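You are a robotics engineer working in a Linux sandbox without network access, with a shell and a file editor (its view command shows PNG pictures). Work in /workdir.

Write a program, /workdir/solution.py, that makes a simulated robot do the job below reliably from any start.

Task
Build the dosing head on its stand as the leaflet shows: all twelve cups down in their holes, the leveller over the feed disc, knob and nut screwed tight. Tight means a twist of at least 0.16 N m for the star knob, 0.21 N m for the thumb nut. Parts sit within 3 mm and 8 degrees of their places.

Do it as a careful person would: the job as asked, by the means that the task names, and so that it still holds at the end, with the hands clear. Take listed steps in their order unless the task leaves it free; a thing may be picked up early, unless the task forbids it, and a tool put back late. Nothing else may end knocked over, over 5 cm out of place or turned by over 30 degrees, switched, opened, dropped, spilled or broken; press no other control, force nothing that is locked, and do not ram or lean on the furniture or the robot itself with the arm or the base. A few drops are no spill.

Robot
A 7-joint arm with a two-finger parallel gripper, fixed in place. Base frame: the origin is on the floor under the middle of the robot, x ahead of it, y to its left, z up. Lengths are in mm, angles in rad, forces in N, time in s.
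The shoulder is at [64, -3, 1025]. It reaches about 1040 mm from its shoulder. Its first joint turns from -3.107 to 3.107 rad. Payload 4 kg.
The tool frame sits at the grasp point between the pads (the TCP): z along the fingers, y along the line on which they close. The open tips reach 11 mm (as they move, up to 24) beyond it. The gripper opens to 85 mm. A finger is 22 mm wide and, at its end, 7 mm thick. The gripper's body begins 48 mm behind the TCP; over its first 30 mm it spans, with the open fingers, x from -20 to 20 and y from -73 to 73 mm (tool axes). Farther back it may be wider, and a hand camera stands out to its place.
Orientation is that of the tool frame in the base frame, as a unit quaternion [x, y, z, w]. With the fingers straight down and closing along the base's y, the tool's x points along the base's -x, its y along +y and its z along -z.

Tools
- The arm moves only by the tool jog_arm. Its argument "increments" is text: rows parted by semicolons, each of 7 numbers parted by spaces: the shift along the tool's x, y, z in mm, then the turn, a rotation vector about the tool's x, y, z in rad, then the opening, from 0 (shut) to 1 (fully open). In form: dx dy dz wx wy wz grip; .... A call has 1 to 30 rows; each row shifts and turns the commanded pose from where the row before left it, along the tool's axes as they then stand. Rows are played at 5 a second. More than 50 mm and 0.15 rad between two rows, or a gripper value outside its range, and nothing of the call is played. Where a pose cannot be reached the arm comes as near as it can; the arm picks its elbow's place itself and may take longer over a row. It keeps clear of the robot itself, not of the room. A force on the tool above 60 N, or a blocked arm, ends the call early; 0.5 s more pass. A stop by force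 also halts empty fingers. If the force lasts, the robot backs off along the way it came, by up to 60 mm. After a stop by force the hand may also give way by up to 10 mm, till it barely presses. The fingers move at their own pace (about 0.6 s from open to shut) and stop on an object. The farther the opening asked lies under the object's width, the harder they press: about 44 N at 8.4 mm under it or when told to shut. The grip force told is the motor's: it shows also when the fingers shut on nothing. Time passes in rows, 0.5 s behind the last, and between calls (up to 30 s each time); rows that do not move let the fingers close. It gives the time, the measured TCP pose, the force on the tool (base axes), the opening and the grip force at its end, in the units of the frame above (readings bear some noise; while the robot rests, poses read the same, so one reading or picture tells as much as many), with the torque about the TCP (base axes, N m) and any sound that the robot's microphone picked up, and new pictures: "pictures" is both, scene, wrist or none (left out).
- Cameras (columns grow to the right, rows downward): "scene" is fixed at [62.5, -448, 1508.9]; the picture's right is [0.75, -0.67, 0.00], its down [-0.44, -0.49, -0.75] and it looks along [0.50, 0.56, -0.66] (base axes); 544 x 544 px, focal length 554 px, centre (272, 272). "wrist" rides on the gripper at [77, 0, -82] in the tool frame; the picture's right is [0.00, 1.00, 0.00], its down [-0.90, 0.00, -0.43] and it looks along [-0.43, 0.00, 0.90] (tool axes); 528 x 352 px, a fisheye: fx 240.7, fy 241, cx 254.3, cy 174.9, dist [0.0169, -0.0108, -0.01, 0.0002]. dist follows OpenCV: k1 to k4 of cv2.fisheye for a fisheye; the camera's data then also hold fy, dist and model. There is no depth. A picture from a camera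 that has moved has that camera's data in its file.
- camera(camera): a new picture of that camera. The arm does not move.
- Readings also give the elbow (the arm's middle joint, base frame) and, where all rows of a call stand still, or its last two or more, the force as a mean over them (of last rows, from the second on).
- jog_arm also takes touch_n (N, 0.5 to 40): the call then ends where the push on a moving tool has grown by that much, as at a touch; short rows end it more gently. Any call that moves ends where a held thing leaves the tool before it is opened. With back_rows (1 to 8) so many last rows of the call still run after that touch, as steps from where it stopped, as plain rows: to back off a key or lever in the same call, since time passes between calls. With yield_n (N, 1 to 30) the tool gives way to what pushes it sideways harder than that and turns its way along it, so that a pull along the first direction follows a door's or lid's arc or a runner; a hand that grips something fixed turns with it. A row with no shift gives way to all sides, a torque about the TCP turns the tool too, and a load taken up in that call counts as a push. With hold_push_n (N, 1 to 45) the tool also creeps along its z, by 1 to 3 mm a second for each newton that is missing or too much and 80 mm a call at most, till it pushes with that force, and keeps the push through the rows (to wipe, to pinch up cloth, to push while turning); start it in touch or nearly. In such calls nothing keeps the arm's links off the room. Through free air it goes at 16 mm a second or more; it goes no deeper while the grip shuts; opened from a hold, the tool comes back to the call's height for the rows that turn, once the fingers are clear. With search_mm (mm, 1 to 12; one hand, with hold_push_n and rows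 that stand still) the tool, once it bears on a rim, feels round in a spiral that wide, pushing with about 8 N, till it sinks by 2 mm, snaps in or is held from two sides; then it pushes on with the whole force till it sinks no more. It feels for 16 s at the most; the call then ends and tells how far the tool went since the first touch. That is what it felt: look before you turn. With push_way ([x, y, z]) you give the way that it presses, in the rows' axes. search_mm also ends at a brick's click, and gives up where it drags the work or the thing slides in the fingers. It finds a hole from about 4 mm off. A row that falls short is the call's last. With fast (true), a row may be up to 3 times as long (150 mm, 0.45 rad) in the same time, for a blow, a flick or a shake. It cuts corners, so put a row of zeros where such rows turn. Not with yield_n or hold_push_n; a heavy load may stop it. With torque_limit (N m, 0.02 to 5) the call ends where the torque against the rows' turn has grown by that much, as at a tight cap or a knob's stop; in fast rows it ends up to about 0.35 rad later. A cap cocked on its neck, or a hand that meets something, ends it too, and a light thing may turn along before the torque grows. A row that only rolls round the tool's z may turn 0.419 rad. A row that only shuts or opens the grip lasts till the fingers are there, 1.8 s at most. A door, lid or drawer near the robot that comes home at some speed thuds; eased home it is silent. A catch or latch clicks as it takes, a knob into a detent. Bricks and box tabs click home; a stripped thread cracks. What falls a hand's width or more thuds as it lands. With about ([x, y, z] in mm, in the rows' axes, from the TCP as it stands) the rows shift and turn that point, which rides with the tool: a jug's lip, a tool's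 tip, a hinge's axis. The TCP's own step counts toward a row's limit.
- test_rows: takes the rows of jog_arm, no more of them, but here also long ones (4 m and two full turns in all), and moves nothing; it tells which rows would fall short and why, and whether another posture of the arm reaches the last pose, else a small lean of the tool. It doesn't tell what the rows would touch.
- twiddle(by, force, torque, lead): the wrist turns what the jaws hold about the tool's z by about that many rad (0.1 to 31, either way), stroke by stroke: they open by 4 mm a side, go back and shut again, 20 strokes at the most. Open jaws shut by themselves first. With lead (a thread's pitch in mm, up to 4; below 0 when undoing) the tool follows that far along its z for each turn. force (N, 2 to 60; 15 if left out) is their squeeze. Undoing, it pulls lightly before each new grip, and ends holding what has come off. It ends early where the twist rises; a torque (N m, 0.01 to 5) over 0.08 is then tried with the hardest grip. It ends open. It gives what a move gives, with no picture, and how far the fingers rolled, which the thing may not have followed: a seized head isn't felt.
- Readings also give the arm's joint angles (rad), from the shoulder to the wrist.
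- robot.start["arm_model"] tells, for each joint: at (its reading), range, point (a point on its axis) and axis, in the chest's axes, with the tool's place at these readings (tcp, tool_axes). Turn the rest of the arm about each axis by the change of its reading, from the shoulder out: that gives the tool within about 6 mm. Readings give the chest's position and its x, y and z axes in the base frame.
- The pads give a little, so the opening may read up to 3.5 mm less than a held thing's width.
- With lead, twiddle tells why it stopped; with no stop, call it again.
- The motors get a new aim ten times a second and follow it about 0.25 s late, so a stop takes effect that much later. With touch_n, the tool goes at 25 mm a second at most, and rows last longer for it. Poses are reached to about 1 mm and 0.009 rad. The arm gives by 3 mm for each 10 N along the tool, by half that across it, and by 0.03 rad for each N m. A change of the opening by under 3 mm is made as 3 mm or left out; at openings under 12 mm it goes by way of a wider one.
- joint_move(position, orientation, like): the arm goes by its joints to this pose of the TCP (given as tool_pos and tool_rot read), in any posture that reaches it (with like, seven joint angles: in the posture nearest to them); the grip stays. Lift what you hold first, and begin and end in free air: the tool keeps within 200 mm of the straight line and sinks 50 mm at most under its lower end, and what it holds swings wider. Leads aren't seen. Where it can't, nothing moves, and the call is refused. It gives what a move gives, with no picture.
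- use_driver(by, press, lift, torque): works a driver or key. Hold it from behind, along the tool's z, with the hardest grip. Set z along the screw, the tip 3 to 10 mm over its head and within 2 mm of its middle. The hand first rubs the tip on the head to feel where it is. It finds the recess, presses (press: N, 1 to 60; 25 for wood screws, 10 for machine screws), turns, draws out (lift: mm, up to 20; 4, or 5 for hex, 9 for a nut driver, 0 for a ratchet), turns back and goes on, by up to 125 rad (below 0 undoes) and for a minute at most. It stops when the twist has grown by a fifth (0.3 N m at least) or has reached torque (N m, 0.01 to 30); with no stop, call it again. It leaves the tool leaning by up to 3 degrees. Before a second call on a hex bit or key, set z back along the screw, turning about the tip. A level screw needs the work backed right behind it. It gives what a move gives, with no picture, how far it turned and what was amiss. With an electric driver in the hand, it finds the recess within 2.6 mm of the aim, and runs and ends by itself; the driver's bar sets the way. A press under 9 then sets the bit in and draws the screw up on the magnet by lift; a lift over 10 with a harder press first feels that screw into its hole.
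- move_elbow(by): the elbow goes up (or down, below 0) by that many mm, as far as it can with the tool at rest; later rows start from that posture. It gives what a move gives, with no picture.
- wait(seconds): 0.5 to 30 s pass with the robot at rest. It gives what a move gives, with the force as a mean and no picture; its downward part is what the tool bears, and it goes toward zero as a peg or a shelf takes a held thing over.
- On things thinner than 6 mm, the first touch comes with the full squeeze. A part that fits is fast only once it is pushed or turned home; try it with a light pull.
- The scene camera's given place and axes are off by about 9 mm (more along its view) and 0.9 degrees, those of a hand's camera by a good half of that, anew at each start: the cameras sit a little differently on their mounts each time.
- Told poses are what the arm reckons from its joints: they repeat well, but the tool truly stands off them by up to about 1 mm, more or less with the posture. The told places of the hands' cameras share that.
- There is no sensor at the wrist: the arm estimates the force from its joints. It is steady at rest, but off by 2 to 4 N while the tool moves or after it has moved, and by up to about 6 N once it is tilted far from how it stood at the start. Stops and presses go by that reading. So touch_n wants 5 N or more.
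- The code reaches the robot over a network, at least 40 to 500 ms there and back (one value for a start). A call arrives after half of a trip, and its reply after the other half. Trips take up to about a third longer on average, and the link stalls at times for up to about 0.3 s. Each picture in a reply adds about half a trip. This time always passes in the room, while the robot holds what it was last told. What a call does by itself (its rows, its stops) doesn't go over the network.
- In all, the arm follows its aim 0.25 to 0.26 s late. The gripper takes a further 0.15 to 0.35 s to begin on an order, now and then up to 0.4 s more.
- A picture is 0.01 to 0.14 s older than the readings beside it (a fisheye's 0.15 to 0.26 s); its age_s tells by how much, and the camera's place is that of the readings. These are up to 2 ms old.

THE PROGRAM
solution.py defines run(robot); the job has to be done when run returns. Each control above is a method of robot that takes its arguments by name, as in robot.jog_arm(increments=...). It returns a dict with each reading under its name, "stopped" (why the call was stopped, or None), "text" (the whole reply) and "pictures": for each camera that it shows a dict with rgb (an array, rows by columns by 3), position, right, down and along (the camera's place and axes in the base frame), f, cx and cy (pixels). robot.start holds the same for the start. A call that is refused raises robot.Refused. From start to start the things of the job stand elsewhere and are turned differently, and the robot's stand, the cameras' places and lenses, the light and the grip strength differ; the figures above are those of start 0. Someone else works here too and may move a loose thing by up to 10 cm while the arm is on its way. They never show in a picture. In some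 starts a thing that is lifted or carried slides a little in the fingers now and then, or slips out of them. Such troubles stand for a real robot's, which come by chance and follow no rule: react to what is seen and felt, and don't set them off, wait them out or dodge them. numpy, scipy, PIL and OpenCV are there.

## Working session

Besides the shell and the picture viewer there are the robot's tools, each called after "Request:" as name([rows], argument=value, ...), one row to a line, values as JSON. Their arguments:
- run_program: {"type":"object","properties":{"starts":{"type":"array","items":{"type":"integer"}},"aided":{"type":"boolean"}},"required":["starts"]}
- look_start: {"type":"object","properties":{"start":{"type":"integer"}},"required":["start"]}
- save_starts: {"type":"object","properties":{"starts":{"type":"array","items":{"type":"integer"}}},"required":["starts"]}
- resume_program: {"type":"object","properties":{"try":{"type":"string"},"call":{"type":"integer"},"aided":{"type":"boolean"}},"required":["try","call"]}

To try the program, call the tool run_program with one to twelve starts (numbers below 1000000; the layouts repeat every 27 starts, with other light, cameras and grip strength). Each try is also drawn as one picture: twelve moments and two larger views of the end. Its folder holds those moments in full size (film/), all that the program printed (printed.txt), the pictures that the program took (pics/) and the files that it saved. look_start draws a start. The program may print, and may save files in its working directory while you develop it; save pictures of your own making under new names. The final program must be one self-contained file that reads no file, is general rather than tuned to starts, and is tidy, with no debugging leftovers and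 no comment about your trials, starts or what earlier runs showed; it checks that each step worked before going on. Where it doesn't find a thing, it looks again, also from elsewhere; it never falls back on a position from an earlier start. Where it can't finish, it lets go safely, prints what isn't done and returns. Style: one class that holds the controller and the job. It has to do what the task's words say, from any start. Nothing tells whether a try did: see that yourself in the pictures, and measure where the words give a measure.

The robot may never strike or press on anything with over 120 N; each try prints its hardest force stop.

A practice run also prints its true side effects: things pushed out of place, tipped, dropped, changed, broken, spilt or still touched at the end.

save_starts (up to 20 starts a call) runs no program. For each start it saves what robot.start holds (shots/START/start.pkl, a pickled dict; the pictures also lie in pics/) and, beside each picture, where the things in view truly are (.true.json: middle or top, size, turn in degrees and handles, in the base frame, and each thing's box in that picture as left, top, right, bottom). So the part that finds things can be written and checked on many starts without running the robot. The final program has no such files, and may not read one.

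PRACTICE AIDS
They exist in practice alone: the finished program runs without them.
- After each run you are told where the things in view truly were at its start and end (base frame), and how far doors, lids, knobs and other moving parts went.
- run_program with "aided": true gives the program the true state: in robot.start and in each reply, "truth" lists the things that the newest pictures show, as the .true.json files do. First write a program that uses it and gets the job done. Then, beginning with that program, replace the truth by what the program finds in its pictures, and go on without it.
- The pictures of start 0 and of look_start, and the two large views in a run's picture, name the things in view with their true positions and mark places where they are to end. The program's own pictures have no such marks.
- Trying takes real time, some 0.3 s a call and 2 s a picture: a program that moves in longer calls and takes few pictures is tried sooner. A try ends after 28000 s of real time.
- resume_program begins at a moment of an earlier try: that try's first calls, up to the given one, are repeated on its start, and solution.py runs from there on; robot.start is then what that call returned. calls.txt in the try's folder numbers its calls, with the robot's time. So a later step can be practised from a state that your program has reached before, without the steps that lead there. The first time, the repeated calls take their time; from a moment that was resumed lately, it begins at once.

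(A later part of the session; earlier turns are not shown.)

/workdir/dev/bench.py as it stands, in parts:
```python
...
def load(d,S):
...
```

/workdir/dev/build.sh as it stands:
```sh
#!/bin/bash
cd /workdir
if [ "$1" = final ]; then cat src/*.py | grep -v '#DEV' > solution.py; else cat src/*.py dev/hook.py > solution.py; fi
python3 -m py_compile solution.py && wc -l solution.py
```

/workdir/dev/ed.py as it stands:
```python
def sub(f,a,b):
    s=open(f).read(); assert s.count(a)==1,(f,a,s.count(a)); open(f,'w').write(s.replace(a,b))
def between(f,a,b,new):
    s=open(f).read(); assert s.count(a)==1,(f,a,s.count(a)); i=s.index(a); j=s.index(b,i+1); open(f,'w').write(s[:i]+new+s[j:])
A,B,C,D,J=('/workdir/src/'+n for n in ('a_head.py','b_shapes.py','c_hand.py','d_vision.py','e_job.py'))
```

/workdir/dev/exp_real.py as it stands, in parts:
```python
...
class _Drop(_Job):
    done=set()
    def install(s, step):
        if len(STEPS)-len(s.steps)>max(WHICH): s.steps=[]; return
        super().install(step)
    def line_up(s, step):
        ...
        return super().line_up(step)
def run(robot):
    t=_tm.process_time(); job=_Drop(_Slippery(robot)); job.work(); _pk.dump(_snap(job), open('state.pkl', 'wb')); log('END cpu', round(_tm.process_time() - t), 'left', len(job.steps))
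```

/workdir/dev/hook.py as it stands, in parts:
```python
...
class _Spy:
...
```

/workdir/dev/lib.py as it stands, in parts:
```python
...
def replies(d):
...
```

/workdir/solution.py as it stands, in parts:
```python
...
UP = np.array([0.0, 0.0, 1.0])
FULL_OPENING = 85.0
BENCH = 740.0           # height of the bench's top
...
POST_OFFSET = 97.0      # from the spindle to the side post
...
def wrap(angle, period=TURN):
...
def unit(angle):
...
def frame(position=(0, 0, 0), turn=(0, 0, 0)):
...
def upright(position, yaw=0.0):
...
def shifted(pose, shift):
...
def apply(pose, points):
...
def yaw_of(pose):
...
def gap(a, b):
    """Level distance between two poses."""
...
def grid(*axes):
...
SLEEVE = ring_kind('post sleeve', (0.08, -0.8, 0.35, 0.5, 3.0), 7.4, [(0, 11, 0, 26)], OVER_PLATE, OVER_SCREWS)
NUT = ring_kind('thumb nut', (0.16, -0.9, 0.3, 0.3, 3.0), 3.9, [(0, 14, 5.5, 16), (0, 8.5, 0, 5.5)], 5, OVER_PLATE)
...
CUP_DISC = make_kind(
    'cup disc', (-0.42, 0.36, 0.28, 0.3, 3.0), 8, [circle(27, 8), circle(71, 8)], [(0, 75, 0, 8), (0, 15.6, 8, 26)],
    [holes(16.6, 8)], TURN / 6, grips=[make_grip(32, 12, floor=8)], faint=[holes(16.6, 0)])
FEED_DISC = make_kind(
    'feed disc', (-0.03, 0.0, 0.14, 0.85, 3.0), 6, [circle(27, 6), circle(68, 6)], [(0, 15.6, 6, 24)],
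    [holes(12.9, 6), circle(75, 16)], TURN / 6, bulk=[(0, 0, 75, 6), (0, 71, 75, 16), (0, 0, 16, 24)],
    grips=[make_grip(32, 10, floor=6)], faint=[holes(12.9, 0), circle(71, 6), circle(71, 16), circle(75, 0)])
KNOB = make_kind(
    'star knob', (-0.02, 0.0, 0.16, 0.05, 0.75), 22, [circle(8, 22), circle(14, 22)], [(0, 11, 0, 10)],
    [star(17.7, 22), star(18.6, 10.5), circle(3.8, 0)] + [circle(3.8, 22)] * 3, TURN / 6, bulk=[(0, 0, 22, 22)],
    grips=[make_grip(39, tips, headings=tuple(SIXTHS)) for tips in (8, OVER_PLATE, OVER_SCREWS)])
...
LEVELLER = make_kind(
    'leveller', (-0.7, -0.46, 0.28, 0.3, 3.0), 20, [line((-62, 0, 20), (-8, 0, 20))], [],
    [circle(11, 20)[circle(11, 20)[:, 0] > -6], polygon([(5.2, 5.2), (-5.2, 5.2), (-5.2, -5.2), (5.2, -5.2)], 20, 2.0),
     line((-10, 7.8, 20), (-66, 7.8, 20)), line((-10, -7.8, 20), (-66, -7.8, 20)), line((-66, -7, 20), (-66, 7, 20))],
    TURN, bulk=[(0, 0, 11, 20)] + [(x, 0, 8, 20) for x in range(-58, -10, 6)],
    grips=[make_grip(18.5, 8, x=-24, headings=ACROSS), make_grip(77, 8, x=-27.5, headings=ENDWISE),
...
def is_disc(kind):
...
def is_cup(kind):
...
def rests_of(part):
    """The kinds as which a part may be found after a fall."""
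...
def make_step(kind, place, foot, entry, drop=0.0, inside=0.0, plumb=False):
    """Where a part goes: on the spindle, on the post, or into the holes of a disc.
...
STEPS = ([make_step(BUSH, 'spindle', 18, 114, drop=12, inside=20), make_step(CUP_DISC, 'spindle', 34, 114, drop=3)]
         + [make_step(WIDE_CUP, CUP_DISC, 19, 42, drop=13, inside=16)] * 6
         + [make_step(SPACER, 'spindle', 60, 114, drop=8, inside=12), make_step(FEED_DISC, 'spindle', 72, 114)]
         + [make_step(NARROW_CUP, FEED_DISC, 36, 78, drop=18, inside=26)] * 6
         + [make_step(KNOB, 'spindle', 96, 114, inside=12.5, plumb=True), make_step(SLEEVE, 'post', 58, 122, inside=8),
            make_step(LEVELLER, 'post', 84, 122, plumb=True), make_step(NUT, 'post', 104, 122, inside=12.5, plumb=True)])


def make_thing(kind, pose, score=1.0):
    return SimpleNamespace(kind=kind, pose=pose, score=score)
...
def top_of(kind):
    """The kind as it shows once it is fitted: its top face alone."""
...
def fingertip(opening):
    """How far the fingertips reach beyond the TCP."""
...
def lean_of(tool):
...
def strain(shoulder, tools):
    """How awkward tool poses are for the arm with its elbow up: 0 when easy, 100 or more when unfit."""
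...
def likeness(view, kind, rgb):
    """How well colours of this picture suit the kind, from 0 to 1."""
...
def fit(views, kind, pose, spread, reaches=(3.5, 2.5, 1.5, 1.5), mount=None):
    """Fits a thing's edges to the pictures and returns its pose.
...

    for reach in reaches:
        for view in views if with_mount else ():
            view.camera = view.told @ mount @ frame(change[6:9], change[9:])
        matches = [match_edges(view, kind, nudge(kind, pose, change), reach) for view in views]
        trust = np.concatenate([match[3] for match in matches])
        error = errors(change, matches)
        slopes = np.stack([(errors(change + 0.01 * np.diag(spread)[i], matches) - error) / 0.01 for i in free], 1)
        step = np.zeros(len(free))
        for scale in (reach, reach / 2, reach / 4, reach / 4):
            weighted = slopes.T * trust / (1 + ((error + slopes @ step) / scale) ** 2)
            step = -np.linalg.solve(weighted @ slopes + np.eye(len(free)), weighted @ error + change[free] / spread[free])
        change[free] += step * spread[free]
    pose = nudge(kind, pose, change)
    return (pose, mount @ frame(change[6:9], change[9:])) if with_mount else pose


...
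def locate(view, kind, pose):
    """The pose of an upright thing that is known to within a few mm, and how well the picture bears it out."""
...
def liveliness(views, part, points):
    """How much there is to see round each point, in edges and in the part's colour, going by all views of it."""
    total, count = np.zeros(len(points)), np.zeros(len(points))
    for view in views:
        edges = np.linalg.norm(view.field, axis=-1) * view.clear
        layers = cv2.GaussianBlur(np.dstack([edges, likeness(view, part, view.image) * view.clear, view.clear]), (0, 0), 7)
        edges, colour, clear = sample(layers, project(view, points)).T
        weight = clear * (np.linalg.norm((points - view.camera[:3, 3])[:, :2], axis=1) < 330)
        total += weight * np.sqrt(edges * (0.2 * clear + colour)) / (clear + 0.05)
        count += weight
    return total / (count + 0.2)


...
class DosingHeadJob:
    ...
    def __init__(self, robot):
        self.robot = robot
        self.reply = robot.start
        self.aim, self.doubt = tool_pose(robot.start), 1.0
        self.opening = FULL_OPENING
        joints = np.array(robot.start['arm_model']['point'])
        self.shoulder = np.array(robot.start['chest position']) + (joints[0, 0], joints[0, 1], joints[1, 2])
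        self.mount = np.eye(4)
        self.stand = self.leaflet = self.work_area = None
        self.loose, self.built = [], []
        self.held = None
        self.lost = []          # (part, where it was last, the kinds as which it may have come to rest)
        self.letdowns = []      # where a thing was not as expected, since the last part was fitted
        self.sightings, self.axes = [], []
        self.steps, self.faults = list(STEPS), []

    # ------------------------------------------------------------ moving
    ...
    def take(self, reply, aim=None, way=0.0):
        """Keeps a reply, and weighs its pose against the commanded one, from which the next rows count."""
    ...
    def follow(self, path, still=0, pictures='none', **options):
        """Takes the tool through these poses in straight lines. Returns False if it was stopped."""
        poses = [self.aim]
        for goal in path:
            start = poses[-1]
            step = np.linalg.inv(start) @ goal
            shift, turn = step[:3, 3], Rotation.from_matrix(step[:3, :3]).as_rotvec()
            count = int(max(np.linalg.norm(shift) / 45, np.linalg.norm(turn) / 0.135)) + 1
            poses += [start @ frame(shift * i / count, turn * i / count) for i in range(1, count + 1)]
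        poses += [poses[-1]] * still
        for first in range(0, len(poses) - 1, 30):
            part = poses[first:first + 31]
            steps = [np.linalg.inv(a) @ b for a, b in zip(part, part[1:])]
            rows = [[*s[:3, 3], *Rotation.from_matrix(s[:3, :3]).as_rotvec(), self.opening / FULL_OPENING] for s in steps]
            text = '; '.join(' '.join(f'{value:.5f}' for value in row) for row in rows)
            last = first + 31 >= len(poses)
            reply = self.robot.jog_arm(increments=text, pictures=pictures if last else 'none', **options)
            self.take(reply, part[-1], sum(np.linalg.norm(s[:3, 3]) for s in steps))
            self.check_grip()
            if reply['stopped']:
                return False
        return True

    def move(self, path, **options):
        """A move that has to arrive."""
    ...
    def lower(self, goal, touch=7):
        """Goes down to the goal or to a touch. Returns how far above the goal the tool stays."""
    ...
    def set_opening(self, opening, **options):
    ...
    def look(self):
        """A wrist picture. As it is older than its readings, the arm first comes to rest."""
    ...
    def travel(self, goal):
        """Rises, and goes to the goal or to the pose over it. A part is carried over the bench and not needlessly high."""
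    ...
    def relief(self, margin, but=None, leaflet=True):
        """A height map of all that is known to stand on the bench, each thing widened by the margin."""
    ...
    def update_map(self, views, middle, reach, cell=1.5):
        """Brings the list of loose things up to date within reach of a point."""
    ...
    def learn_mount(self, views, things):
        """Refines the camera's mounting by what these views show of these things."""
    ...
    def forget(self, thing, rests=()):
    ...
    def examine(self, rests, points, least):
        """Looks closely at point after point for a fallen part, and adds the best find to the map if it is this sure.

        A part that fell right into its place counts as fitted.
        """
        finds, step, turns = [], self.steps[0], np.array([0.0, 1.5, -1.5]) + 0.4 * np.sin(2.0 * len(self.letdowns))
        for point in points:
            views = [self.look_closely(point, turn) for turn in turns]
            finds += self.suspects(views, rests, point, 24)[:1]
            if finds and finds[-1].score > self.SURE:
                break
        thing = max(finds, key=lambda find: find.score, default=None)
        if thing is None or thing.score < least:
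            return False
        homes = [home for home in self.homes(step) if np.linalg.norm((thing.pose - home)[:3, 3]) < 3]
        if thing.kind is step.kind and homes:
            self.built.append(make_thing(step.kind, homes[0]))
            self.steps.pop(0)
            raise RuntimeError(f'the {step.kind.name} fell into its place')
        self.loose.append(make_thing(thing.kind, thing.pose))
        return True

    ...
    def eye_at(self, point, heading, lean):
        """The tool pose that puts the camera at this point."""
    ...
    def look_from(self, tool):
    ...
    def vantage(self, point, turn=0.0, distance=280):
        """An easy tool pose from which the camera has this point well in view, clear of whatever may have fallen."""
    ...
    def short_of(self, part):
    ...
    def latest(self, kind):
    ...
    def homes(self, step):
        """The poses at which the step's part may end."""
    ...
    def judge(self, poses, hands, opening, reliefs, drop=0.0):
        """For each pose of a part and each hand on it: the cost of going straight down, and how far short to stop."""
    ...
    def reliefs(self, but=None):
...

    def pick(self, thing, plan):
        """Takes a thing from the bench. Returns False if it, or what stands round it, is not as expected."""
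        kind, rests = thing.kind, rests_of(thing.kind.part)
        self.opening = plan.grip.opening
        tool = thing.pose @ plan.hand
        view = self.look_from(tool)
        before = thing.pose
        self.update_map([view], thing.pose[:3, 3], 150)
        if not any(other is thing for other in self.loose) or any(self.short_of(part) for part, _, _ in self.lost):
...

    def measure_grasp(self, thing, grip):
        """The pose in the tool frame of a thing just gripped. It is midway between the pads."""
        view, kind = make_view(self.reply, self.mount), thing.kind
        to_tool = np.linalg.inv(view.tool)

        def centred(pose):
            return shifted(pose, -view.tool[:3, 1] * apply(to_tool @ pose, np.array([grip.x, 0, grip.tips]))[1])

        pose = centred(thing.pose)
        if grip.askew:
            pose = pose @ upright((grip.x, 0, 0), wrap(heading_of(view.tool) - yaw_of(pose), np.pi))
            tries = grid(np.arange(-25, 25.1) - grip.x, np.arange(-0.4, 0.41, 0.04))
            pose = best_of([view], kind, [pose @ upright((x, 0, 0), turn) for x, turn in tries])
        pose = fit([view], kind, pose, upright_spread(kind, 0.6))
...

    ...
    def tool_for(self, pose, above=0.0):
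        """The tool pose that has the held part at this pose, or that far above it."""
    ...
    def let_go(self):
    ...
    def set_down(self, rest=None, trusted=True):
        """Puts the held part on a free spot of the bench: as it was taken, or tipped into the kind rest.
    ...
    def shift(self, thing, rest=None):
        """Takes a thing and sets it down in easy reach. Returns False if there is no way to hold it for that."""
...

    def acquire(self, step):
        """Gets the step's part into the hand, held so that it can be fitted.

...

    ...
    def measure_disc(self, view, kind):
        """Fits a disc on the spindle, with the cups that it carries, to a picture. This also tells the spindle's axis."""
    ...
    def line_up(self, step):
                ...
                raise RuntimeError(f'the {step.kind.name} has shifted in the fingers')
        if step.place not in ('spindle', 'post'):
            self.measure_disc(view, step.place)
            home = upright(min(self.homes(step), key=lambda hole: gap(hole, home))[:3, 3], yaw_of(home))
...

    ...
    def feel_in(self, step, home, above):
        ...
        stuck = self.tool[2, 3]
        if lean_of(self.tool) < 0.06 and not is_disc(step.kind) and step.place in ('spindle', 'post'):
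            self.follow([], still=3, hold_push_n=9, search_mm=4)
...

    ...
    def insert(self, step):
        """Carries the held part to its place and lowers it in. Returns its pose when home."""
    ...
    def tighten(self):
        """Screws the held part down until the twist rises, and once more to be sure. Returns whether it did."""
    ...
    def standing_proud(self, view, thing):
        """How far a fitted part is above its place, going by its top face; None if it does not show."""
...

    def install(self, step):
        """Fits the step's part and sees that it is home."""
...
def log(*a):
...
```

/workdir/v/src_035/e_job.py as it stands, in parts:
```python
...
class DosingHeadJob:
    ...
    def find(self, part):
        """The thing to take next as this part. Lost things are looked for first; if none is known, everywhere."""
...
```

Request:
run_program(starts=[60,68,74], aided=true)

```text
start 60: the program ran to its end; ended at 2908 s after 1033 calls; force stops 0; side effects: none; picture: runs/035_start60/film.png
truly, at the start (base frame, mm): thrust bush middle [432.0, 245.0, 748.0], turned -8.0 degrees; cup disc middle [620.0, 387.0, 753.0], turned -108.0 degrees; wide cup middle [433.0, 485.0, 754.0], turned -28.0 degrees; wide cup middle [403.0, 115.0, 754.0], turned 71.0 degrees; wide cup middle [618.0, 528.0, 754.0], turned 51.0 degrees; wide cup middle [376.0, 576.0, 754.0], turned 40.0 degrees; wide cup middle [366.0, 382.0, 754.0], turned -7.0 degrees; wide cup middle [477.0, 607.0, 754.0], turned 69.0 degrees; dose spacer middle [488.0, 246.0, 746.0], turned 91.0 degrees; feed disc middle [654.0, -68.0, 752.0], turned 180.0 degrees; narrow cup middle [385.0, 32.0, 763.0], turned -13.0 degrees; narrow cup middle [412.0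, -244.0, 763.0], turned 4.0 degrees; narrow cup middle [491.0, 102.0, 763.0], turned 47.0 degrees; narrow cup middle [492.0, -233.0, 763.0], turned 69.0 degrees; narrow cup middle [590.0, -233.0, 763.0], turned -138.0 degrees; narrow cup middle [525.0, -41.0, 763.0], turned -159.0 degrees
truly, at the end (base frame, mm): cup disc middle [615.0, 160.0, 787.0], turned 90.0 degrees; wide cup middle [589.0, 115.0, 773.0], turned 3.0 degrees; wide cup middle [590.0, 204.0, 773.0], turned 5.0 degrees; wide cup middle [564.0, 160.0, 773.0], turned -6.0 degrees; wide cup middle [642.0, 204.0, 773.0], turned -61.0 degrees; feed disc middle [615.0, 160.0, 824.0], turned 30.0 degrees; narrow cup middle [590.0, 205.0, 799.0], turned -38.0 degrees; narrow cup middle [641.0, 114.0, 799.0], turned 23.0 degrees; narrow cup middle [589.0, 115.0, 799.0], turned -94.0 degrees; narrow cup middle [564.0, 160.0, 799.0], turned 114.0 degrees; narrow cup middle [642.0, 204.0, 799.0], turned 63.0 degrees; narrow cup middle [668.0, 159.0, 799.0], turned -127.0 degrees; post sleeve middle [616.0, 63.0, 811.0], turned 159.0 degrees; leaf leveller middle [615.0, 90.0, 835.0], turned -91.0 degrees; star knob middle [615.0, 160.0, 848.0], turned 59.0 degrees; thumb nut middle [615.0, 63.0, 854.0], turned -97.0 degrees
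Setback: the cup disc slipped out of the fingers.
Setback: the feed disc slipped out of the fingers.
Setback: the narrow cup slipped out of the fingers.
Setback: the narrow cup slipped out of the fingers.
Setback: the star knob slipped out of the fingers.
Setback: the post sleeve slipped out of the fingers.
Setback: the leveller slipped out of the fingers.
Setback: the thumb nut slipped out of the fingers.
The dosing head is built.

start 68: the program ran to its end; ended at 2256 s after 969 calls; force stops 0; side effects: none; picture: runs/035_start68/film.png
truly, at the start (base frame, mm): thrust bush middle [679.0, 249.0, 748.0], turned -46.0 degrees; cup disc middle [694.0, 475.0, 753.0], turned -71.0 degrees; wide cup middle [457.0, 103.0, 754.0], turned -43.0 degrees; wide cup middle [553.0, 193.0, 754.0], turned -72.0 degrees; wide cup middle [472.0, 561.0, 754.0], turned -130.0 degrees; wide cup middle [572.0, 311.0, 754.0], turned -138.0 degrees; wide cup middle [494.0, 430.0, 754.0], turned -56.0 degrees; wide cup middle [484.0, 206.0, 754.0], turned 158.0 degrees; dose spacer middle [445.0, 280.0, 746.0], turned 162.0 degrees; feed disc middle [707.0, -155.0, 752.0], turned -10.0 degrees; narrow cup middle [430.0, -214.0, 763.0], turned -95.0 degrees; narrow cup middle [559.0, 75.0, 763.0], turned -153.0 degrees; narrow cup middle [506.0, -384.0, 763.0], turned -81.0 degrees; narrow cup middle [457.0, -43.0, 763.0], turned 73.0 degrees; narrow cup middle [539.0, -232.0, 763.0], turned -23.0 degrees; narrow cup middle [445.0, -297.0, 763.0], turned -180.0 degrees
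truly, at the end (base frame, mm): cup disc middle [665.0, 110.0, 787.0], turned -150.0 degrees; wide cup middle [639.0, 65.0, 773.0], turned 14.0 degrees; wide cup middle [613.0, 110.0, 773.0], turned -26.0 degrees; feed disc middle [665.0, 110.0, 824.0], turned 90.0 degrees; narrow cup middle [690.0, 65.0, 799.0], turned -88.0 degrees; narrow cup middle [717.0, 110.0, 799.0], turned -141.0 degrees; narrow cup middle [613.0, 109.0, 799.0], turned -76.0 degrees; narrow cup middle [639.0, 155.0, 799.0], turned 34.0 degrees; narrow cup middle [692.0, 155.0, 799.0], turned 23.0 degrees; narrow cup middle [640.0, 64.0, 799.0], turned -155.0 degrees; post sleeve middle [664.0, 12.0, 811.0], turned -133.0 degrees; leaf leveller middle [665.0, 40.0, 835.0], turned -90.0 degrees; star knob middle [665.0, 110.0, 848.0], turned 0.0 degrees; thumb nut middle [665.0, 13.0, 854.0], turned -159.0 degrees
Setback: the cup disc slipped out of the fingers.
Setback: the feed disc slipped out of the fingers.
Setback: the narrow cup slipped out of the fingers.
Setback: the narrow cup slipped out of the fingers.
Setback: the star knob slipped out of the fingers.
Setback: the post sleeve slipped out of the fingers.
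Setback: the leveller slipped out of the fingers.
Setback: the thumb nut slipped out of the fingers.
The dosing head is built.

start 74: the program ran to its end; ended at 2395 s after 1045 calls; force stops 0; side effects: none; picture: runs/035_start74/film.png
truly, at the start (base frame, mm): thrust bush middle [531.0, 15.0, 748.0], turned 162.0 degrees; cup disc middle [791.0, 358.0, 753.0], turned -91.0 degrees; wide cup middle [510.0, 246.0, 754.0], turned -7.0 degrees; wide cup middle [645.0, 565.0, 754.0], turned -69.0 degrees; wide cup middle [551.0, 460.0, 754.0], turned -168.0 degrees; wide cup middle [681.0, 493.0, 754.0], turned -108.0 degrees; wide cup middle [531.0, 381.0, 754.0], turned -93.0 degrees; wide cup middle [419.0, 471.0, 754.0], turned -118.0 degrees; dose spacer middle [449.0, 380.0, 746.0], turned -67.0 degrees; feed disc middle [620.0, -122.0, 752.0], turned -89.0 degrees; narrow cup middle [556.0, 135.0, 763.0], turned 140.0 degrees; narrow cup middle [463.0, 2.0, 763.0], turned -107.0 degrees; narrow cup middle [475.0, -372.0, 763.0], turned 44.0 degrees; narrow cup middle [482.0, -249.0, 763.0], turned 41.0 degrees; narrow cup middle [499.0, -97.0, 763.0], turned -112.0 degrees; narrow cup middle [638.0, -319.0, 763.0], turned -177.0 degrees
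truly, at the end (base frame, mm): cup disc middle [665.0, 110.0, 787.0], turned -150.0 degrees; wide cup middle [639.0, 64.0, 773.0], turned 71.0 degrees; wide cup middle [640.0, 154.0, 773.0], turned -134.0 degrees; wide cup middle [692.0, 154.0, 773.0], turned -136.0 degrees; wide cup middle [613.0, 109.0, 773.0], turned -157.0 degrees; feed disc middle [665.0, 110.0, 824.0], turned -91.0 degrees; narrow cup middle [639.0, 65.0, 799.0], turned 10.0 degrees; narrow cup middle [717.0, 110.0, 799.0], turned -131.0 degrees; narrow cup middle [613.0, 110.0, 799.0], turned 82.0 degrees; narrow cup middle [640.0, 155.0, 799.0], turned 37.0 degrees; narrow cup middle [691.0, 65.0, 799.0], turned -99.0 degrees; narrow cup middle [692.0, 154.0, 799.0], turned 155.0 degrees; post sleeve middle [665.0, 13.0, 811.0], turned 166.0 degrees; leaf leveller middle [665.0, 40.0, 835.0], turned -90.0 degrees; star knob middle [665.0, 110.0, 848.0], turned 61.0 degrees; thumb nut middle [665.0, 13.0, 854.0], turned -22.0 degrees
Setback: the cup disc slipped out of the fingers.
Setback: the feed disc slipped out of the fingers.
Setback: the narrow cup slipped out of the fingers.
Setback: the narrow cup slipped out of the fingers.
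Setback: the star knob slipped out of the fingers.
Setback: the post sleeve slipped out of the fingers.
Setback: the leveller slipped out of the fingers.
Setback: the thumb nut slipped out of the fingers.
The dosing head is built.
```

```bash
cd /workdir && cp -r src v/src_035 && for d in runs/035_*; do echo == $d; grep -E '^(DROPPED|suspects|forget|END|plan (toppled|upturned|slanting))' $d/log.txt | python3 -c "
import sys,re
for l in sys.stdin:
    l=l.strip()
    if l.startswith('suspects'):
        m=re.findall(r\"\('([a-z ]+)', \[([^\]]*)\], ([-0-9.]+)\",l); print('   ',l.split()[1],[(a,c) for a,b,c in m[:2]], l[l.find('true-believed')+14:] if 'true-bel' in l else '')
    else: print(l[:90])
"; done
```

```text
== runs/035_start60
forget cup disc [617. 389.]
DROPPED [612.5, 159.6, 906.9]
    24 [('slanting cup disc', '0.19'), ('slanting cup disc', '0.15')] [-1.4 19.3 -1.1] tilt 12
    264 [('slanting cup disc', '0.61'), ('cup disc', '0.19')] [ 0.1  0.1 -0.1] tilt 12
    24 [('slanting cup disc', '0.67')] [0.1 0.6 0. ] tilt 12
plan slanting cup disc 0.4 (0.0, 32, np.float64(28.005739338368706))
    24 [('cup disc', '0.8')] [ 0.4 -0.3  0. ] tilt 0
DROPPED [638.3, 30.3, 913.9]
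    24 [('slanting feed disc', '0.25')] [ -3.5 -23.5  -6.1] tilt 4
    264 [('slanting feed disc', '0.66'), ('feed disc', '0.02')] [ 0.  -0.4 -0.2] tilt 4
    24 [('slanting feed disc', '0.74')] [ 0.6 -0.3 -0.2] tilt 4
plan slanting feed disc 0.6 (0.0, 32, np.float64(20.20652955436743))
    24 [('feed disc', '0.86')] [ 0.4 -0.2  0. ] tilt 0
DROPPED [583.2, -126.5, 858.3]
    24 [('toppled narrow cup', '0.05'), ('toppled narrow cup', '0.02')] [-31.4  49.2   8.7] tilt 0
    264 [('toppled narrow cup', '0.84'), ('toppled narrow cup', '0.19')] [ 0.4  0.  -0.3] tilt 85
    24 [('toppled narrow cup', '0.95'), ('toppled narrow cup', '0.1')] [ 0.6 -0.  -0.3] tilt 85
plan toppled narrow cup 5.0 (0.48, 28, 6.0)
    24 [('narrow cup', '0.79'), ('toppled narrow cup', '0.07')] [ 0.5 -0.2 -0.5] tilt 0
DROPPED [588.3, 114.9, 905.8]
    24 [('slanting narrow cup', '0.15'), ('slanting narrow cup', '0.1')] [-27.8  50.1  31.6] tilt 0
    264 [('toppled narrow cup', '0.77'), ('toppled narrow cup', '0.12')] [ 0.8  0.4 -0.3] tilt 85
    24 [('toppled narrow cup', '0.92'), ('toppled narrow cup', '0.12')] [ 0.4  0.  -0.3] tilt 85
plan toppled narrow cup 100.0 None
plan toppled narrow cup 0.2 (0.0, 28, 6.0)
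    24 [('toppled narrow cup', '0.85'), ('toppled narrow cup', '0.12')] [-0.2 -0.4 -0.3] tilt 85
plan toppled narrow cup 3.5 (0.48, 28, 6.0)
    24 [('narrow cup', '0.77'), ('toppled narrow cup', '0.08')] [-0.2 -0.4 -0.5] tilt 0
DROPPED [543.2, 84.8, 878.1]
    24 [('slanting star knob', '0.06'), ('toppled star knob', '0.05')] 
    264 [('star knob', '0.63'), ('toppled star knob', '0.14')] 
    24 [('star knob', '0.68'), ('toppled star knob', '0.05')] 
DROPPED [506.9, 256.6, 863.0]
    24 [('toppled post sleeve', '0.12'), ('toppled post sleeve', '0.04')] 
    264 [('post sleeve', '0.66'), ('toppled post sleeve', '0.12')] 
    24 [('post sleeve', '0.68'), ('toppled post sleeve', '0.03')] 
DROPPED [621.0, -108.7, 837.9]
    24 [('leveller', '0.96'), ('leveller', '0.25')] 
DROPPED [528.8, 32.5, 860.1]
    24 [('thumb nut', '0.71'), ('slanting thumb nut', '0.05')] 
END cpu 895 left 0
== runs/035_start68
DROPPED [691.3, 470.9, 835.8]
    24 [('cup disc', '0.82')] [-0.5 -0.5  0. ] tilt 0
DROPPED [669.2, 76.5, 912.6]
    24 [('feed disc', '0.09'), ('slanting feed disc', '0.05')] [ 50.8 -21.5 -18.8] tilt 20
    264 [('slanting feed disc', '0.53'), ('feed disc', '0.01')] [ 0.2 -0.2  0.7] tilt 20
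    24 [('slanting feed disc', '0.64')] [-0.5 -0.2  0.7] tilt 20
plan slanting feed disc 2.8 (0.2, 32, np.float64(39.09560655901463))
    24 [('feed disc', '0.86')] [-0.1 -0.5  0. ] tilt 0
DROPPED [604.4, -96.7, 890.0]
    24 [('toppled narrow cup', '0.04'), ('toppled narrow cup', '0.04')] [ -5.6 -67.7   8.7] tilt 0
    264 [('narrow cup', '0.86'), ('toppled narrow cup', '0.15')] [ 0.4  0.3 -0.5] tilt 0
    24 [('narrow cup', '0.83'), ('toppled narrow cup', '0.13')] [ 0.2 -0.  -0.5] tilt 0
DROPPED [569.4, -66.8, 858.5]
    24 [('toppled narrow cup', '0.06'), ('toppled narrow cup', '0.04')] [-22.7 -21.8  -0.3] tilt 85
    264 [('toppled narrow cup', '0.84'), ('slanting narrow cup', '0.1')] [-0.  -0.  -0.3] tilt 85
    24 [('toppled narrow cup', '0.91'), ('toppled narrow cup', '0.1')] [ 0.1  0.2 -0.3] tilt 85
plan toppled narrow cup 100.0 None
plan toppled narrow cup 0.2 (0.0, 28, 6.0)
    24 [('toppled narrow cup', '0.76'), ('toppled narrow cup', '0.1')] [ 0.5 -0.2 -0.3] tilt 85
plan toppled narrow cup 3.5 (0.48, 28, 6.0)
    24 [('narrow cup', '0.78'), ('toppled narrow cup', '0.1')] [-0.3  0.3 -0.5] tilt 0
DROPPED [545.4, 274.5, 842.0]
    24 [('toppled star knob', '0.28'), ('toppled star knob', '0.04')] 
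    264 [('star knob', '0.7'), ('toppled star knob', '0.08')] 
    24 [('star knob', '0.65'), ('toppled star knob', '0.06')] 
DROPPED [492.5, -327.9, 836.7]
    24 [('toppled post sleeve', '0.62'), ('toppled post sleeve', '0.02')] 
plan toppled post sleeve 4.3 (0.64, 22, 3.0)
    24 [('post sleeve', '0.51'), ('toppled post sleeve', '0.03')] 
DROPPED [628.0, -192.9, 838.1]
    24 [('leveller', '0.93'), ('toppled leveller', '0.14')] 
DROPPED [624.8, -41.0, 904.3]
    24 [('toppled thumb nut', '0.08'), ('toppled thumb nut', '0.04')] 
    264 [('thumb nut', '0.89'), ('toppled thumb nut', '0.08')] 
    24 [('thumb nut', '0.63'), ('toppled thumb nut', '0.04')] 
END cpu 673 left 0
== runs/035_start74
DROPPED [786.9, 355.7, 835.8]
    24 [('cup disc', '0.84')] [-0.5 -0.1  0. ] tilt 0
forget wide cup [554. 464.]
DROPPED [627.5, -87.1, 889.0]
    24 [('feed disc', '0.82')] [-1.  -0.6  0. ] tilt 0
DROPPED [639.3, -214.6, 858.4]
    24 [('toppled narrow cup', '0.02'), ('toppled narrow cup', '0.02')] [-31.7 -28.4  -0.3] tilt 85
    264 [('toppled narrow cup', '0.84'), ('toppled narrow cup', '0.14')] [-1.2 -0.2 -0.3] tilt 85
    24 [('toppled narrow cup', '0.8'), ('toppled narrow cup', '0.11')] [-0.8 -0.  -0.3] tilt 85
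plan toppled narrow cup 9.5 (0.48, 28, 6.0)
    24 [('narrow cup', '0.65'), ('toppled narrow cup', '0.06')] [-1.  -0.5 -0.5] tilt 0
DROPPED [483.4, -249.5, 858.6]
    24 [('toppled narrow cup', '0.57'), ('toppled narrow cup', '0.05')] [-3.7 -5.1 -0.3] tilt 85
plan toppled narrow cup 4.0 (0.48, 28, 6.0)
    24 [('narrow cup', '0.64'), ('toppled narrow cup', '0.06')] [-1.2 -0.1 -0.5] tilt 0
DROPPED [742.4, -37.3, 830.5]
    24 [('toppled star knob', '0.06'), ('toppled star knob', '0.03')] 
    264 [('toppled star knob', '0.36'), ('toppled star knob', '0.24')] 
    24 [('toppled star knob', '0.42'), ('toppled star knob', '0.11')] 
plan toppled star knob 100.0 None
plan toppled star knob 21.9 (0.48, 42, 19.0)
    24 [('upturned star knob', '0.46')] 
plan upturned star knob 4.2 (0.72, 42, 2)
    24 [('toppled star knob', '0.59'), ('toppled star knob', '0.06')] 
plan toppled star knob 4.3 (0.72, 42, 13.0)
    24 [('star knob', '0.64'), ('toppled star knob', '0.07')] 
DROPPED [673.7, 234.2, 870.1]
    24 [('toppled post sleeve', '0.07'), ('toppled post sleeve', '0.03')] 
    264 [('toppled post sleeve', '0.54'), ('toppled post sleeve', '0.08')] 
    24 [('toppled post sleeve', '0.71'), ('toppled post sleeve', '0.03')] 
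plan toppled post sleeve 4.1 (0.64, 22, 3.0)
    24 [('post sleeve', '0.59'), ('toppled post sleeve', '0.04')] 
DROPPED [538.1, -281.0, 832.5]
    24 [('leveller', '0.81')] 
DROPPED [633.4, 32.5, 908.8]
    24 [('slanting thumb nut', '0.33'), ('toppled thumb nut', '0.05')] 
    264 [('slanting thumb nut', '0.25'), ('toppled thumb nut', '0.08')] 
    24 [('slanting thumb nut', '0.41'), ('slanting thumb nut', '0.05')] 
plan slanting thumb nut 100.0 None
plan slanting thumb nut 27.8 (0.84, 16, np.float64(6.967294237944918))
    24 [('thumb nut', '0.52'), ('toppled thumb nut', '0.03')] 
END cpu 451 left 0
```

```bash
cd /workdir && dev/build.sh final && awk 'length>120{print FILENAME": "FNR": "length}' solution.py | wc -l && awk 'length>120{print FNR": "$0}' solution.py; python3 - <<'E'
import ast,collections,re
src=open('/workdir/solution.py').read(); t=ast.parse(src)
words=collections.Counter(re.findall(r'[A-Za-z_]\w*',src))
for n in ast.walk(t):
    if isinstance(n,ast.FunctionDef):
        if words[n.name]<2: print('unused func',n.name)
        st={x.id for x in ast.walk(n) if isinstance(x,ast.Name) and isinstance(x.ctx,ast.Store)}|{a.arg for a in n.args.args}
        ld={x.id for x in ast.walk(n) if isinstance(x,ast.Name) and isinstance(x.ctx,ast.Load)}
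        if st-ld-{'_','self'}: print(n.name,'unused',st-ld-{'_','self'})
for n in t.body:
    if isinstance(n,ast.Assign):
        for x in ast.walk(n.targets[0]):
            if isinstance(x,ast.Name) and words[x.id]<2: print('unused const',x.id)
import pickle
for d in ('035_start60','035_start74'):
    with open('/workdir/runs/%s/replies.pkl'%d,'rb') as f:
        try:
            while 1:
                r=pickle.load(f)
                if r['name']=='twiddle': print({k:v for k,v in r.items() if k in('stopped','fingers rolled','strokes','tool_pos','torque') or 'twist' in k or 'sound' in k})
        except EOFError: pass
E
```

```text
1687 solution.py
16
356:             make_step(LEVELLER, 'post', 84, 122, plumb=True), make_step(NUT, 'post', 104, 122, inside=12.5, plumb=True)])
621:             step = -np.linalg.solve(weighted @ slopes + np.eye(len(free)), weighted @ error + change[free] / spread[free])
774:         layers = cv2.GaussianBlur(np.dstack([edges, likeness(view, part, view.image) * view.clear, view.clear]), (0, 0), 7)
922:             rows = [[*s[:3, 3], *Rotation.from_matrix(s[:3, :3]).as_rotvec(), self.opening / FULL_OPENING] for s in steps]
1004:         """Rises, and goes to the goal or to the pose over it. A part is carried over the bench and not needlessly high."""
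1242:         return tools[np.argmin(strain(self.shoulder, tools) + 2 * abs(choices[:, 0] - turn) + 9 * choices[:, 2] + lifts / 60)]
1307:             axis = apply(stand, np.array([POST_OFFSET, 0, 0])) if step.kind is SLEEVE else self.latest(SLEEVE).pose[:3, 3]
1385:         costs, short = self.judge(poses, np.linalg.inv(self.held.pose), self.held.grip.release, self.reliefs(), drop + 2)
1427:             flipped = any(abs(width - rest.grips[0].width) < 2.5 for rest in rests if not rest.solids and not rest.slant)
1455:         slid = fit([view], kind, shifted(pose, UP * slides[scores.argmax()]), [0.1, 0.1, 0.7, 0, 0, 0.01 * bool(kind.period)])
1457:         tilted = [pivot @ frame(turn=(0, tilt, 0)) @ np.linalg.inv(pivot) @ pose for tilt in np.arange(-0.3, 0.31, 0.06)]
1519:             near = sorted(self.loose, key=lambda other: gap(other.pose, thing.pose) - other.kind.radius * (other is not thing) / 2)
1528:         """Fits a disc on the spindle, with the cups that it carries, to a picture. This also tells the spindle's axis."""
1546:         """Carries the held part to just over its place. Returns its pose when home, and how far above that to let go."""
1583:             self.move([shifted(self.aim, UP * (self.tool_for(trial, height) - self.aim)[2, 3]), self.tool_for(trial, height)])
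1621:         moves = grid((-1, 0, 1), (-1, 0, 1), np.arange(-3, 30.1), np.arange(0, kind.period, 0.1) if kind is KNOB else [0])
unused func __init__
{'stopped': None, 'tool_pos': [615.0, 160.1, 872.0], 'torque': [-0.01, 0.0, 0.09], 'fingers rolled': 16.057, 'strokes': 6}
{'stopped': None, 'tool_pos': [614.4, 159.7, 869.7], 'torque': [-0.01, 0.04, 0.13], 'fingers rolled': 12.566, 'strokes': 5}
{'stopped': 'the twist at the wrist rose to the torque asked for', 'tool_pos': [614.6, 159.4, 868.6], 'torque': [0.23, 0.17, -0.04], 'fingers rolled': 8.762, 'strokes': 5}
{'stopped': 'the twist at the wrist rose to the torque asked for', 'tool_pos': [614.8, 159.4, 869.0], 'torque': [0.08, 0.14, 0.08], 'fingers rolled': 0.017, 'strokes': 2}
{'stopped': None, 'tool_pos': [615.3, 63.1, 880.1], 'torque': [-0.22, 0.14, 0.01], 'fingers rolled': 15.882, 'strokes': 6}
{'stopped': None, 'tool_pos': [614.3, 62.8, 877.0], 'torque': [0.03, -0.01, 0.07], 'fingers rolled': 12.566, 'strokes': 5}
{'stopped': 'the twist at the wrist rose to the torque asked for', 'tool_pos': [615.3, 63.6, 875.5], 'torque': [-0.07, 0.02, -0.04], 'fingers rolled': 9.006, 'strokes': 5}
{'stopped': 'the twist at the wrist rose to the torque asked for', 'tool_pos': [615.5, 64.1, 875.6], 'torque': [0.01, 0.03, 0.04], 'fingers rolled': 0.017, 'strokes': 2}
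{'stopped': None, 'tool_pos': [665.6, 110.3, 871.6], 'torque': [0.27, -0.05, -0.12], 'fingers rolled': 15.882, 'strokes': 6}
{'stopped': None, 'tool_pos': [665.1, 110.6, 869.7], 'torque': [0.55, 0.41, -0.03], 'fingers rolled': 12.741, 'strokes': 5}
{'stopped': 'the twist at the wrist rose to the torque asked for', 'tool_pos': [665.4, 110.2, 868.1], 'torque': [0.07, 0.24, 0.05], 'fingers rolled': 8.744, 'strokes': 5}
{'stopped': 'the twist at the wrist rose to the torque asked for', 'tool_pos': [665.4, 109.8, 868.2], 'torque': [-0.07, 0.2, -0.1], 'fingers rolled': 0.0, 'strokes': 2}
{'stopped': None, 'tool_pos': [665.9, 13.3, 879.0], 'torque': [0.21, 0.01, -0.04], 'fingers rolled': 15.882, 'strokes': 6}
{'stopped': None, 'tool_pos': [665.4, 13.3, 876.6], 'torque': [0.41, -0.18, -0.01], 'fingers rolled': 12.392, 'strokes': 5}
{'stopped': 'the twist at the wrist rose to the torque asked for', 'tool_pos': [665.8, 13.3, 875.1], 'torque': [0.1, 0.07, -0.13], 'fingers rolled': 9.006, 'strokes': 5}
{'stopped': 'the twist at the wrist rose to the torque asked for', 'tool_pos': [665.8, 13.3, 875.1], 'torque': [0.26, -0.12, -0.07], 'fingers rolled': 0.017, 'strokes': 2}
```

```bash
cd /workdir && python3 - <<'E'
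exec(open('dev/ed.py').read())
sub(B,"""         + [make_step(KNOB, 'spindle', 96, 114, inside=12.5, plumb=True), make_step(SLEEVE, 'post', 58, 122, inside=8),
            make_step(LEVELLER, 'post', 84, 122, plumb=True), make_step(NUT, 'post', 104, 122, inside=12.5, plumb=True)])
""","""         + [make_step(KNOB, 'spindle', 96, 114, inside=12.5, plumb=True),
            make_step(SLEEVE, 'post', 58, 122, inside=8),
            make_step(LEVELLER, 'post', 84, 122, plumb=True),
            make_step(NUT, 'post', 104, 122, inside=12.5, plumb=True)])
""")
sub(D,"""        step = np.zeros(len(free))
""","""        step, strayed = np.zeros(len(free)), change[free] / spread[free]
""")
sub(D,"weighted @ error + change[free] / spread[free])","weighted @ error + strayed)")
sub(D,"""        edges = np.linalg.norm(view.field, axis=-1) * view.clear
        layers = cv2.GaussianBlur(np.dstack([edges, likeness(view, part, view.image) * view.clear, view.clear]), (0, 0), 7)
""","""        edges, colour = np.linalg.norm(view.field, axis=-1), likeness(view, part, view.image)
        layers = cv2.GaussianBlur(np.dstack([edges * view.clear, colour * view.clear, view.clear]), (0, 0), 7)
""")
sub(J,"""        poses += [poses[-1]] * still
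""","""        poses += [poses[-1]] * still
        grip = self.opening / FULL_OPENING
""")
sub(J,"as_rotvec(), self.opening / FULL_OPENING] for s in steps]","as_rotvec(), grip] for s in steps]")
sub(J,'''"""Rises, and goes to the goal or to the pose over it. A part is carried over the bench and not needlessly high."""''',
      '''"""Rises, and goes to the goal or to the pose over it, by a way that clears all that stands on the bench."""''')
sub(J,"""        return tools[np.argmin(strain(self.shoulder, tools) + 2 * abs(choices[:, 0] - turn) + 9 * choices[:, 2] + lifts / 60)]
""","""        costs = strain(self.shoulder, tools) + 2 * abs(choices[:, 0] - turn) + 9 * choices[:, 2] + lifts / 60
        return tools[costs.argmin()]
""")
sub(J,"""            axis = apply(stand, np.array([POST_OFFSET, 0, 0])) if step.kind is SLEEVE else self.latest(SLEEVE).pose[:3, 3]
            return [upright((*axis[:2], BENCH + step.foot), yaw_of(stand))]
""","""            post = stand @ frame((POST_OFFSET, 0, 0)) if step.kind is SLEEVE else self.latest(SLEEVE).pose
            return [upright((*post[:2, 3], BENCH + step.foot), yaw_of(stand))]
""")
sub(J,"""        costs, short = self.judge(poses, np.linalg.inv(self.held.pose), self.held.grip.release, self.reliefs(), drop + 2)
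""","""        hand = np.linalg.inv(self.held.pose)
        costs, short = self.judge(poses, hand, self.held.grip.release, self.reliefs(), drop + 2)
""")
sub(J,"""        slid = fit([view], kind, shifted(pose, UP * slides[scores.argmax()]), [0.1, 0.1, 0.7, 0, 0, 0.01 * bool(kind.period)])
""","""        slid = shifted(pose, UP * slides[scores.argmax()])
        slid = fit([view], kind, slid, [0.1, 0.1, 0.7, 0, 0, 0.01 * bool(kind.period)])
""")
sub(J,"for tilt in np.arange(-0.3, 0.31, 0.06)]","for tilt in 0.06 * np.arange(-5, 6)]")
sub(J,'''"""Fits a disc on the spindle, with the cups that it carries, to a picture. This also tells the spindle's axis."""''',
      '''"""Fits a disc on the spindle, with its cups, to a picture. This also tells the spindle's axis."""''')
sub(J,'''"""Carries the held part to just over its place. Returns its pose when home, and how far above that to let go."""''',
      '''"""Carries the held part to just over its place. Returns its pose when home, and how far above to let go."""''')
sub(J,"""            self.move([shifted(self.aim, UP * (self.tool_for(trial, height) - self.aim)[2, 3]), self.tool_for(trial, height)])
""","""            start = self.tool_for(trial, height)
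            self.move([shifted(self.aim, UP * (start - self.aim)[2, 3]), start])
""")
sub(J,"""        moves = grid((-1, 0, 1), (-1, 0, 1), np.arange(-3, 30.1), np.arange(0, kind.period, 0.1) if kind is KNOB else [0])
""","""        turns = np.arange(0, kind.period, 0.1) if kind is KNOB else [0]
        moves = grid((-1, 0, 1), (-1, 0, 1), np.arange(-3, 30.1), turns)
""")

between(J,"    def pick(self, thing, plan):","    def measure_grasp",'''    def approach(self, thing, plan):
        """Brings the open fingers over a thing. Returns False if it, or what stands round it, is not as expected."""
        kind, before = thing.kind, thing.pose
        self.opening = plan.grip.opening
        view = self.look_from(before @ plan.hand)
        self.update_map([view], before[:3, 3], 150)
        if not any(other is thing for other in self.loose) or any(self.short_of(part) for part, _, _ in self.lost):
            return False
        turn = yaw_of(thing.pose) - yaw_of(before)
        thing.pose = upright(thing.pose[:3, 3], yaw_of(before) + (wrap(turn, kind.period) if kind.period else 0))
        if self.judge([thing.pose], plan.hand, self.opening, [self.relief(1.5, thing)])[0][0] >= 100:
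            return False
        if self.lower(shifted(thing.pose @ plan.hand, UP * (kind.height - plan.grip.tips + 14))) > 3:
            self.forget(thing, rests_of(kind.part))
            raise RuntimeError(f'the hand met something above the {kind.name}')
        close = self.look()
        thing.pose, sure = locate(close, kind, thing.pose)
        log('sure', kind.name, round(sure, 2))  #DEV
        if sure < (0.3 if kind is kind.part else 0.2):
            self.forget(thing, () if kind is kind.part else rests_of(kind.part))
            return False
        self.learn_mount([view, close], [thing])
        thing.pose = locate(close, kind, thing.pose)[0]
        return True

    def pick(self, thing, plan):
        """Grips a thing. Returns False if it is not there as expected."""
        if not self.approach(thing, plan):
            return False
        kind, rests, tool = thing.kind, rests_of(thing.kind.part), thing.pose @ plan.hand
        self.move([shifted(tool, UP * (self.aim[2, 3] - tool[2, 3] - 4))])
        if self.lower(tool) > 3.5:
            self.forget(thing, rests)
            raise RuntimeError(f'the fingers met something beside the {kind.name}')
        self.set_opening(0, pictures='wrist')
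        width = self.reply['grip_width']
        if not -4.8 < width - plan.grip.width < (FULL_OPENING if plan.grip.rough else 4.8):
            self.set_opening(plan.grip.opening)
            on_end = [rest for rest in rests if not rest.solids and not rest.slant]
            flipped = any(abs(width - rest.grips[0].width) < 2.5 for rest in on_end)
            self.forget(thing, [rest for rest in rests if rest is not kind or rest.solids or not flipped])
            return False
        self.loose = [other for other in self.loose if other is not thing]
        self.held = SimpleNamespace(kind=kind, grip=plan.grip, pose=self.measure_grasp(thing, plan.grip))
        return True

''')
sub(J,"""            near = sorted(self.loose, key=lambda other: gap(other.pose, thing.pose) - other.kind.radius * (other is not thing) / 2)
            if not any(self.shift(other) for other in near if gap(other.pose, thing.pose) - other.kind.radius < 90):
""","""            if not self.make_room(thing):
""")
sub(J,"""    def acquire(self, step):
""",'''    def make_room(self, thing):
        """Shifts a thing or else the nearest of its neighbours. Returns False if none of them can be held."""
        others = [other for other in self.loose if other is not thing]
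        others.sort(key=lambda other: gap(other.pose, thing.pose) - other.kind.radius / 2)
        near = [other for other in others if gap(other.pose, thing.pose) - other.kind.radius < 90]
        return any(self.shift(one) for one in [thing] + near)

    def acquire(self, step):
''')

between(J,"    def install(self, step):","def run(robot)",'''    def inspect(self, thing):
        """Lifts the open fingers off a part just put in. Returns a view of it, and how far it stands proud."""
        tips = self.aim[2, 3] - fingertip(0) * np.cos(lean_of(self.aim))
        self.move([shifted(self.aim, UP * max(thing.pose[2, 3] + thing.kind.height + 21 - tips, 10))])
        view = self.look()
        proud = self.standing_proud(view, thing)
        if proud is None:
            self.opening = FULL_OPENING
            foot = thing.pose[:3, 3] * (1, 1, 0) + UP * BENCH
            proud = self.standing_proud(self.look_from(self.vantage(foot)), thing)
        if proud is None:
            self.lost.append((thing.kind, thing.pose[:3, 3], rests_of(thing.kind)))
            raise RuntimeError(f'the {thing.kind.name} is not in its place')
        return view, proud

    def screw_down(self, thing):
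        """Tightens the held knob or nut, and takes hold again if it is not tight and down. Returns whether it is."""
        seated = self.tool_for(thing.pose)
        for again in (True, False):
            tight, proud = self.tighten(), self.inspect(thing)[1]
            if tight and not proud:
                return True
            if again:
                self.opening = 2 * thing.kind.radius + 14
                self.travel(seated)
                self.lower(shifted(seated, UP * proud))
        return False

    def release(self, thing):
        """Lets go of a part that is only put in, sees that it is down, and measures it for the parts that follow."""
        self.let_go()
        view, proud = self.inspect(thing)
        if proud:
            self.loose.append(make_thing(thing.kind, shifted(thing.pose, UP * proud)))
            raise RuntimeError(f'the {thing.kind.name} stands {proud:.0f} mm proud')
        self.tick_off(thing)
        if is_disc(thing.kind):
            self.measure_disc(view, thing.kind)
        if thing.kind is SLEEVE:
            thing.pose = locate(view, top_of(SLEEVE), thing.pose)[0]

    def tick_off(self, thing):
        self.built.append(thing)
        self.steps.pop(0)
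        self.letdowns.clear()

    def install(self):
        """Fits the next part and sees that it is home."""
        step = self.steps[0]
        self.acquire(step)
        thing = make_thing(step.kind, self.insert(step))
        if step.kind is not KNOB and step.kind is not NUT:
            self.release(thing)
        elif self.screw_down(thing):
            self.tick_off(thing)
        else:
            print(f'The {step.kind.name} does not come tight.')
            self.built.append(thing)
            self.given_up = True

    # ------------------------------------------------------------ the whole job

    def attempt(self, *actions):
        """Does the actions in turn. Returns False at a setback."""
        try:
            for action in actions:
                action()
        except (RuntimeError, ValueError, cv2.error, self.robot.Refused) as setback:
            print(f'Setback: {setback}.')
            log('SETBACK', setback, '' if isinstance(setback, RuntimeError) else __import__('traceback').format_exc())  #DEV
            return False
        return True

    def persist(self, action, tries):
        """Does an action, and after a setback does it again, each time beginning with empty fingers."""
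        return any(self.attempt(self.empty_hand, action) for _ in range(tries))

    def empty_hand(self):
        if self.held:
            self.set_down(trusted=False)

    def leave_here(self):
        """Lowers the held part on to whatever is under it and lets go."""
        self.lower(shifted(self.aim, -UP * 300))
        self.let_go()

    def stand_clear(self):
        """Goes up and back from the work."""
        bearing = self.bearing(self.tool[:3, 3])
        self.travel(self.eye_at(self.shoulder * (1, 1, 0) + 450 * unit(bearing) + UP * (BENCH + 350), bearing, 0.0))

    def work(self):
        going = self.persist(self.survey, 2)
        while going and self.steps and not self.given_up:
            log('STEP', self.steps[0].kind.name, self.reply['clock'])  #DEV
            going = self.persist(self.install, 7)
        if not self.persist(self.stand_clear, 2) and self.held:
            self.attempt(self.leave_here)
            self.attempt(self.stand_clear)
        undone = ', '.join(step.kind.name for step in self.steps)
        print(f'Not fitted: {undone}.' if undone else 'The dosing head is built.')


''')
sub(J,"        self.steps, self.faults = list(STEPS), []\n","        self.steps, self.given_up = list(STEPS), False\n")
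sub(J,"""            self.built.append(make_thing(step.kind, homes[0]))
            self.steps.pop(0)
""","""            self.tick_off(make_thing(step.kind, homes[0]))
""")
sub('/workdir/dev/exp_real.py',"    def install(s, step):","    def install(s):")
sub('/workdir/dev/exp_real.py',"super().install(step)","super().install()")
E
grep -n " in (CUP_DISC\| in (KNOB\|faults" src/*.py; dev/build.sh final && awk 'length>120{print FNR": "$0}' solution.py; python3 -c "
exec(open('/workdir/solution.py').read()); print([round(float(fingertip(w)),1) for w in (0,18.5,22,28,32,39,77)])"
```

```text
src/b_shapes.py:265:SLANTS += [slanting_kind(disc, 32, tilt) for disc in (CUP_DISC, FEED_DISC) for tilt in (0.07, 0.15, 0.24, 0.34, 0.45)]
src/e_job.py:751:        turns = [(0, 0, turn) for turn in (0.03, -0.03, 0.06, -0.06) if step.kind in (CUP_DISC, FEED_DISC, LEVELLER)]
1748 solution.py
[23.7, 23.9, 23.8, 23.4, 23.1, 22.4, 13.8]
```

```bash
cd /workdir && python3 - <<'E'
exec(open('dev/ed.py').read())
sub(J,"""        turns = [(0, 0, turn) for turn in (0.03, -0.03, 0.06, -0.06) if step.kind in (CUP_DISC, FEED_DISC, LEVELLER)]
        rings = ((1.1, 6), (2.2, 10), (3.3, 14)) if step.place in ('spindle', 'post') else ((1.3, 6),)
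""","""        turns = [(0, 0, turn) for turn in (0.03, -0.03, 0.06, -0.06) if is_disc(step.kind) or step.kind is LEVELLER]
        rings = ((1.3, 6),) if is_cup(step.kind) else ((1.1, 6), (2.2, 10), (3.3, 14))
""")
sub(J,"and not is_disc(step.kind) and step.place in ('spindle', 'post'):","and not is_disc(step.kind) and not is_cup(step.kind):")
sub(J,"        if step.place not in ('spindle', 'post'):\n","        if is_cup(step.kind):\n")
E
cat > dev/exp_loose.py <<'E'
# practice only: the first tightening of knob and nut is cut short
class _Loose(_Job):
    n=0
    def tighten(s):
        s.n+=1
        if s.n%2==0: return super().tighten()
        s.held=None; s.take(s.robot.twiddle(by=8,force=15,torque=s.TWIST,lead=1.25)); s.opening=min(s.reply['grip_width'],85); return False
def run(robot):
    t=_tm.process_time(); job=_Loose(_Spy(robot)); job.work(); log('END cpu', round(_tm.process_time() - t), 'left', len(job.steps))
E
cat src/*.py dev/hook.py dev/exp_loose.py > solution.py && python3 -m py_compile solution.py
```

```text
(no output)
```

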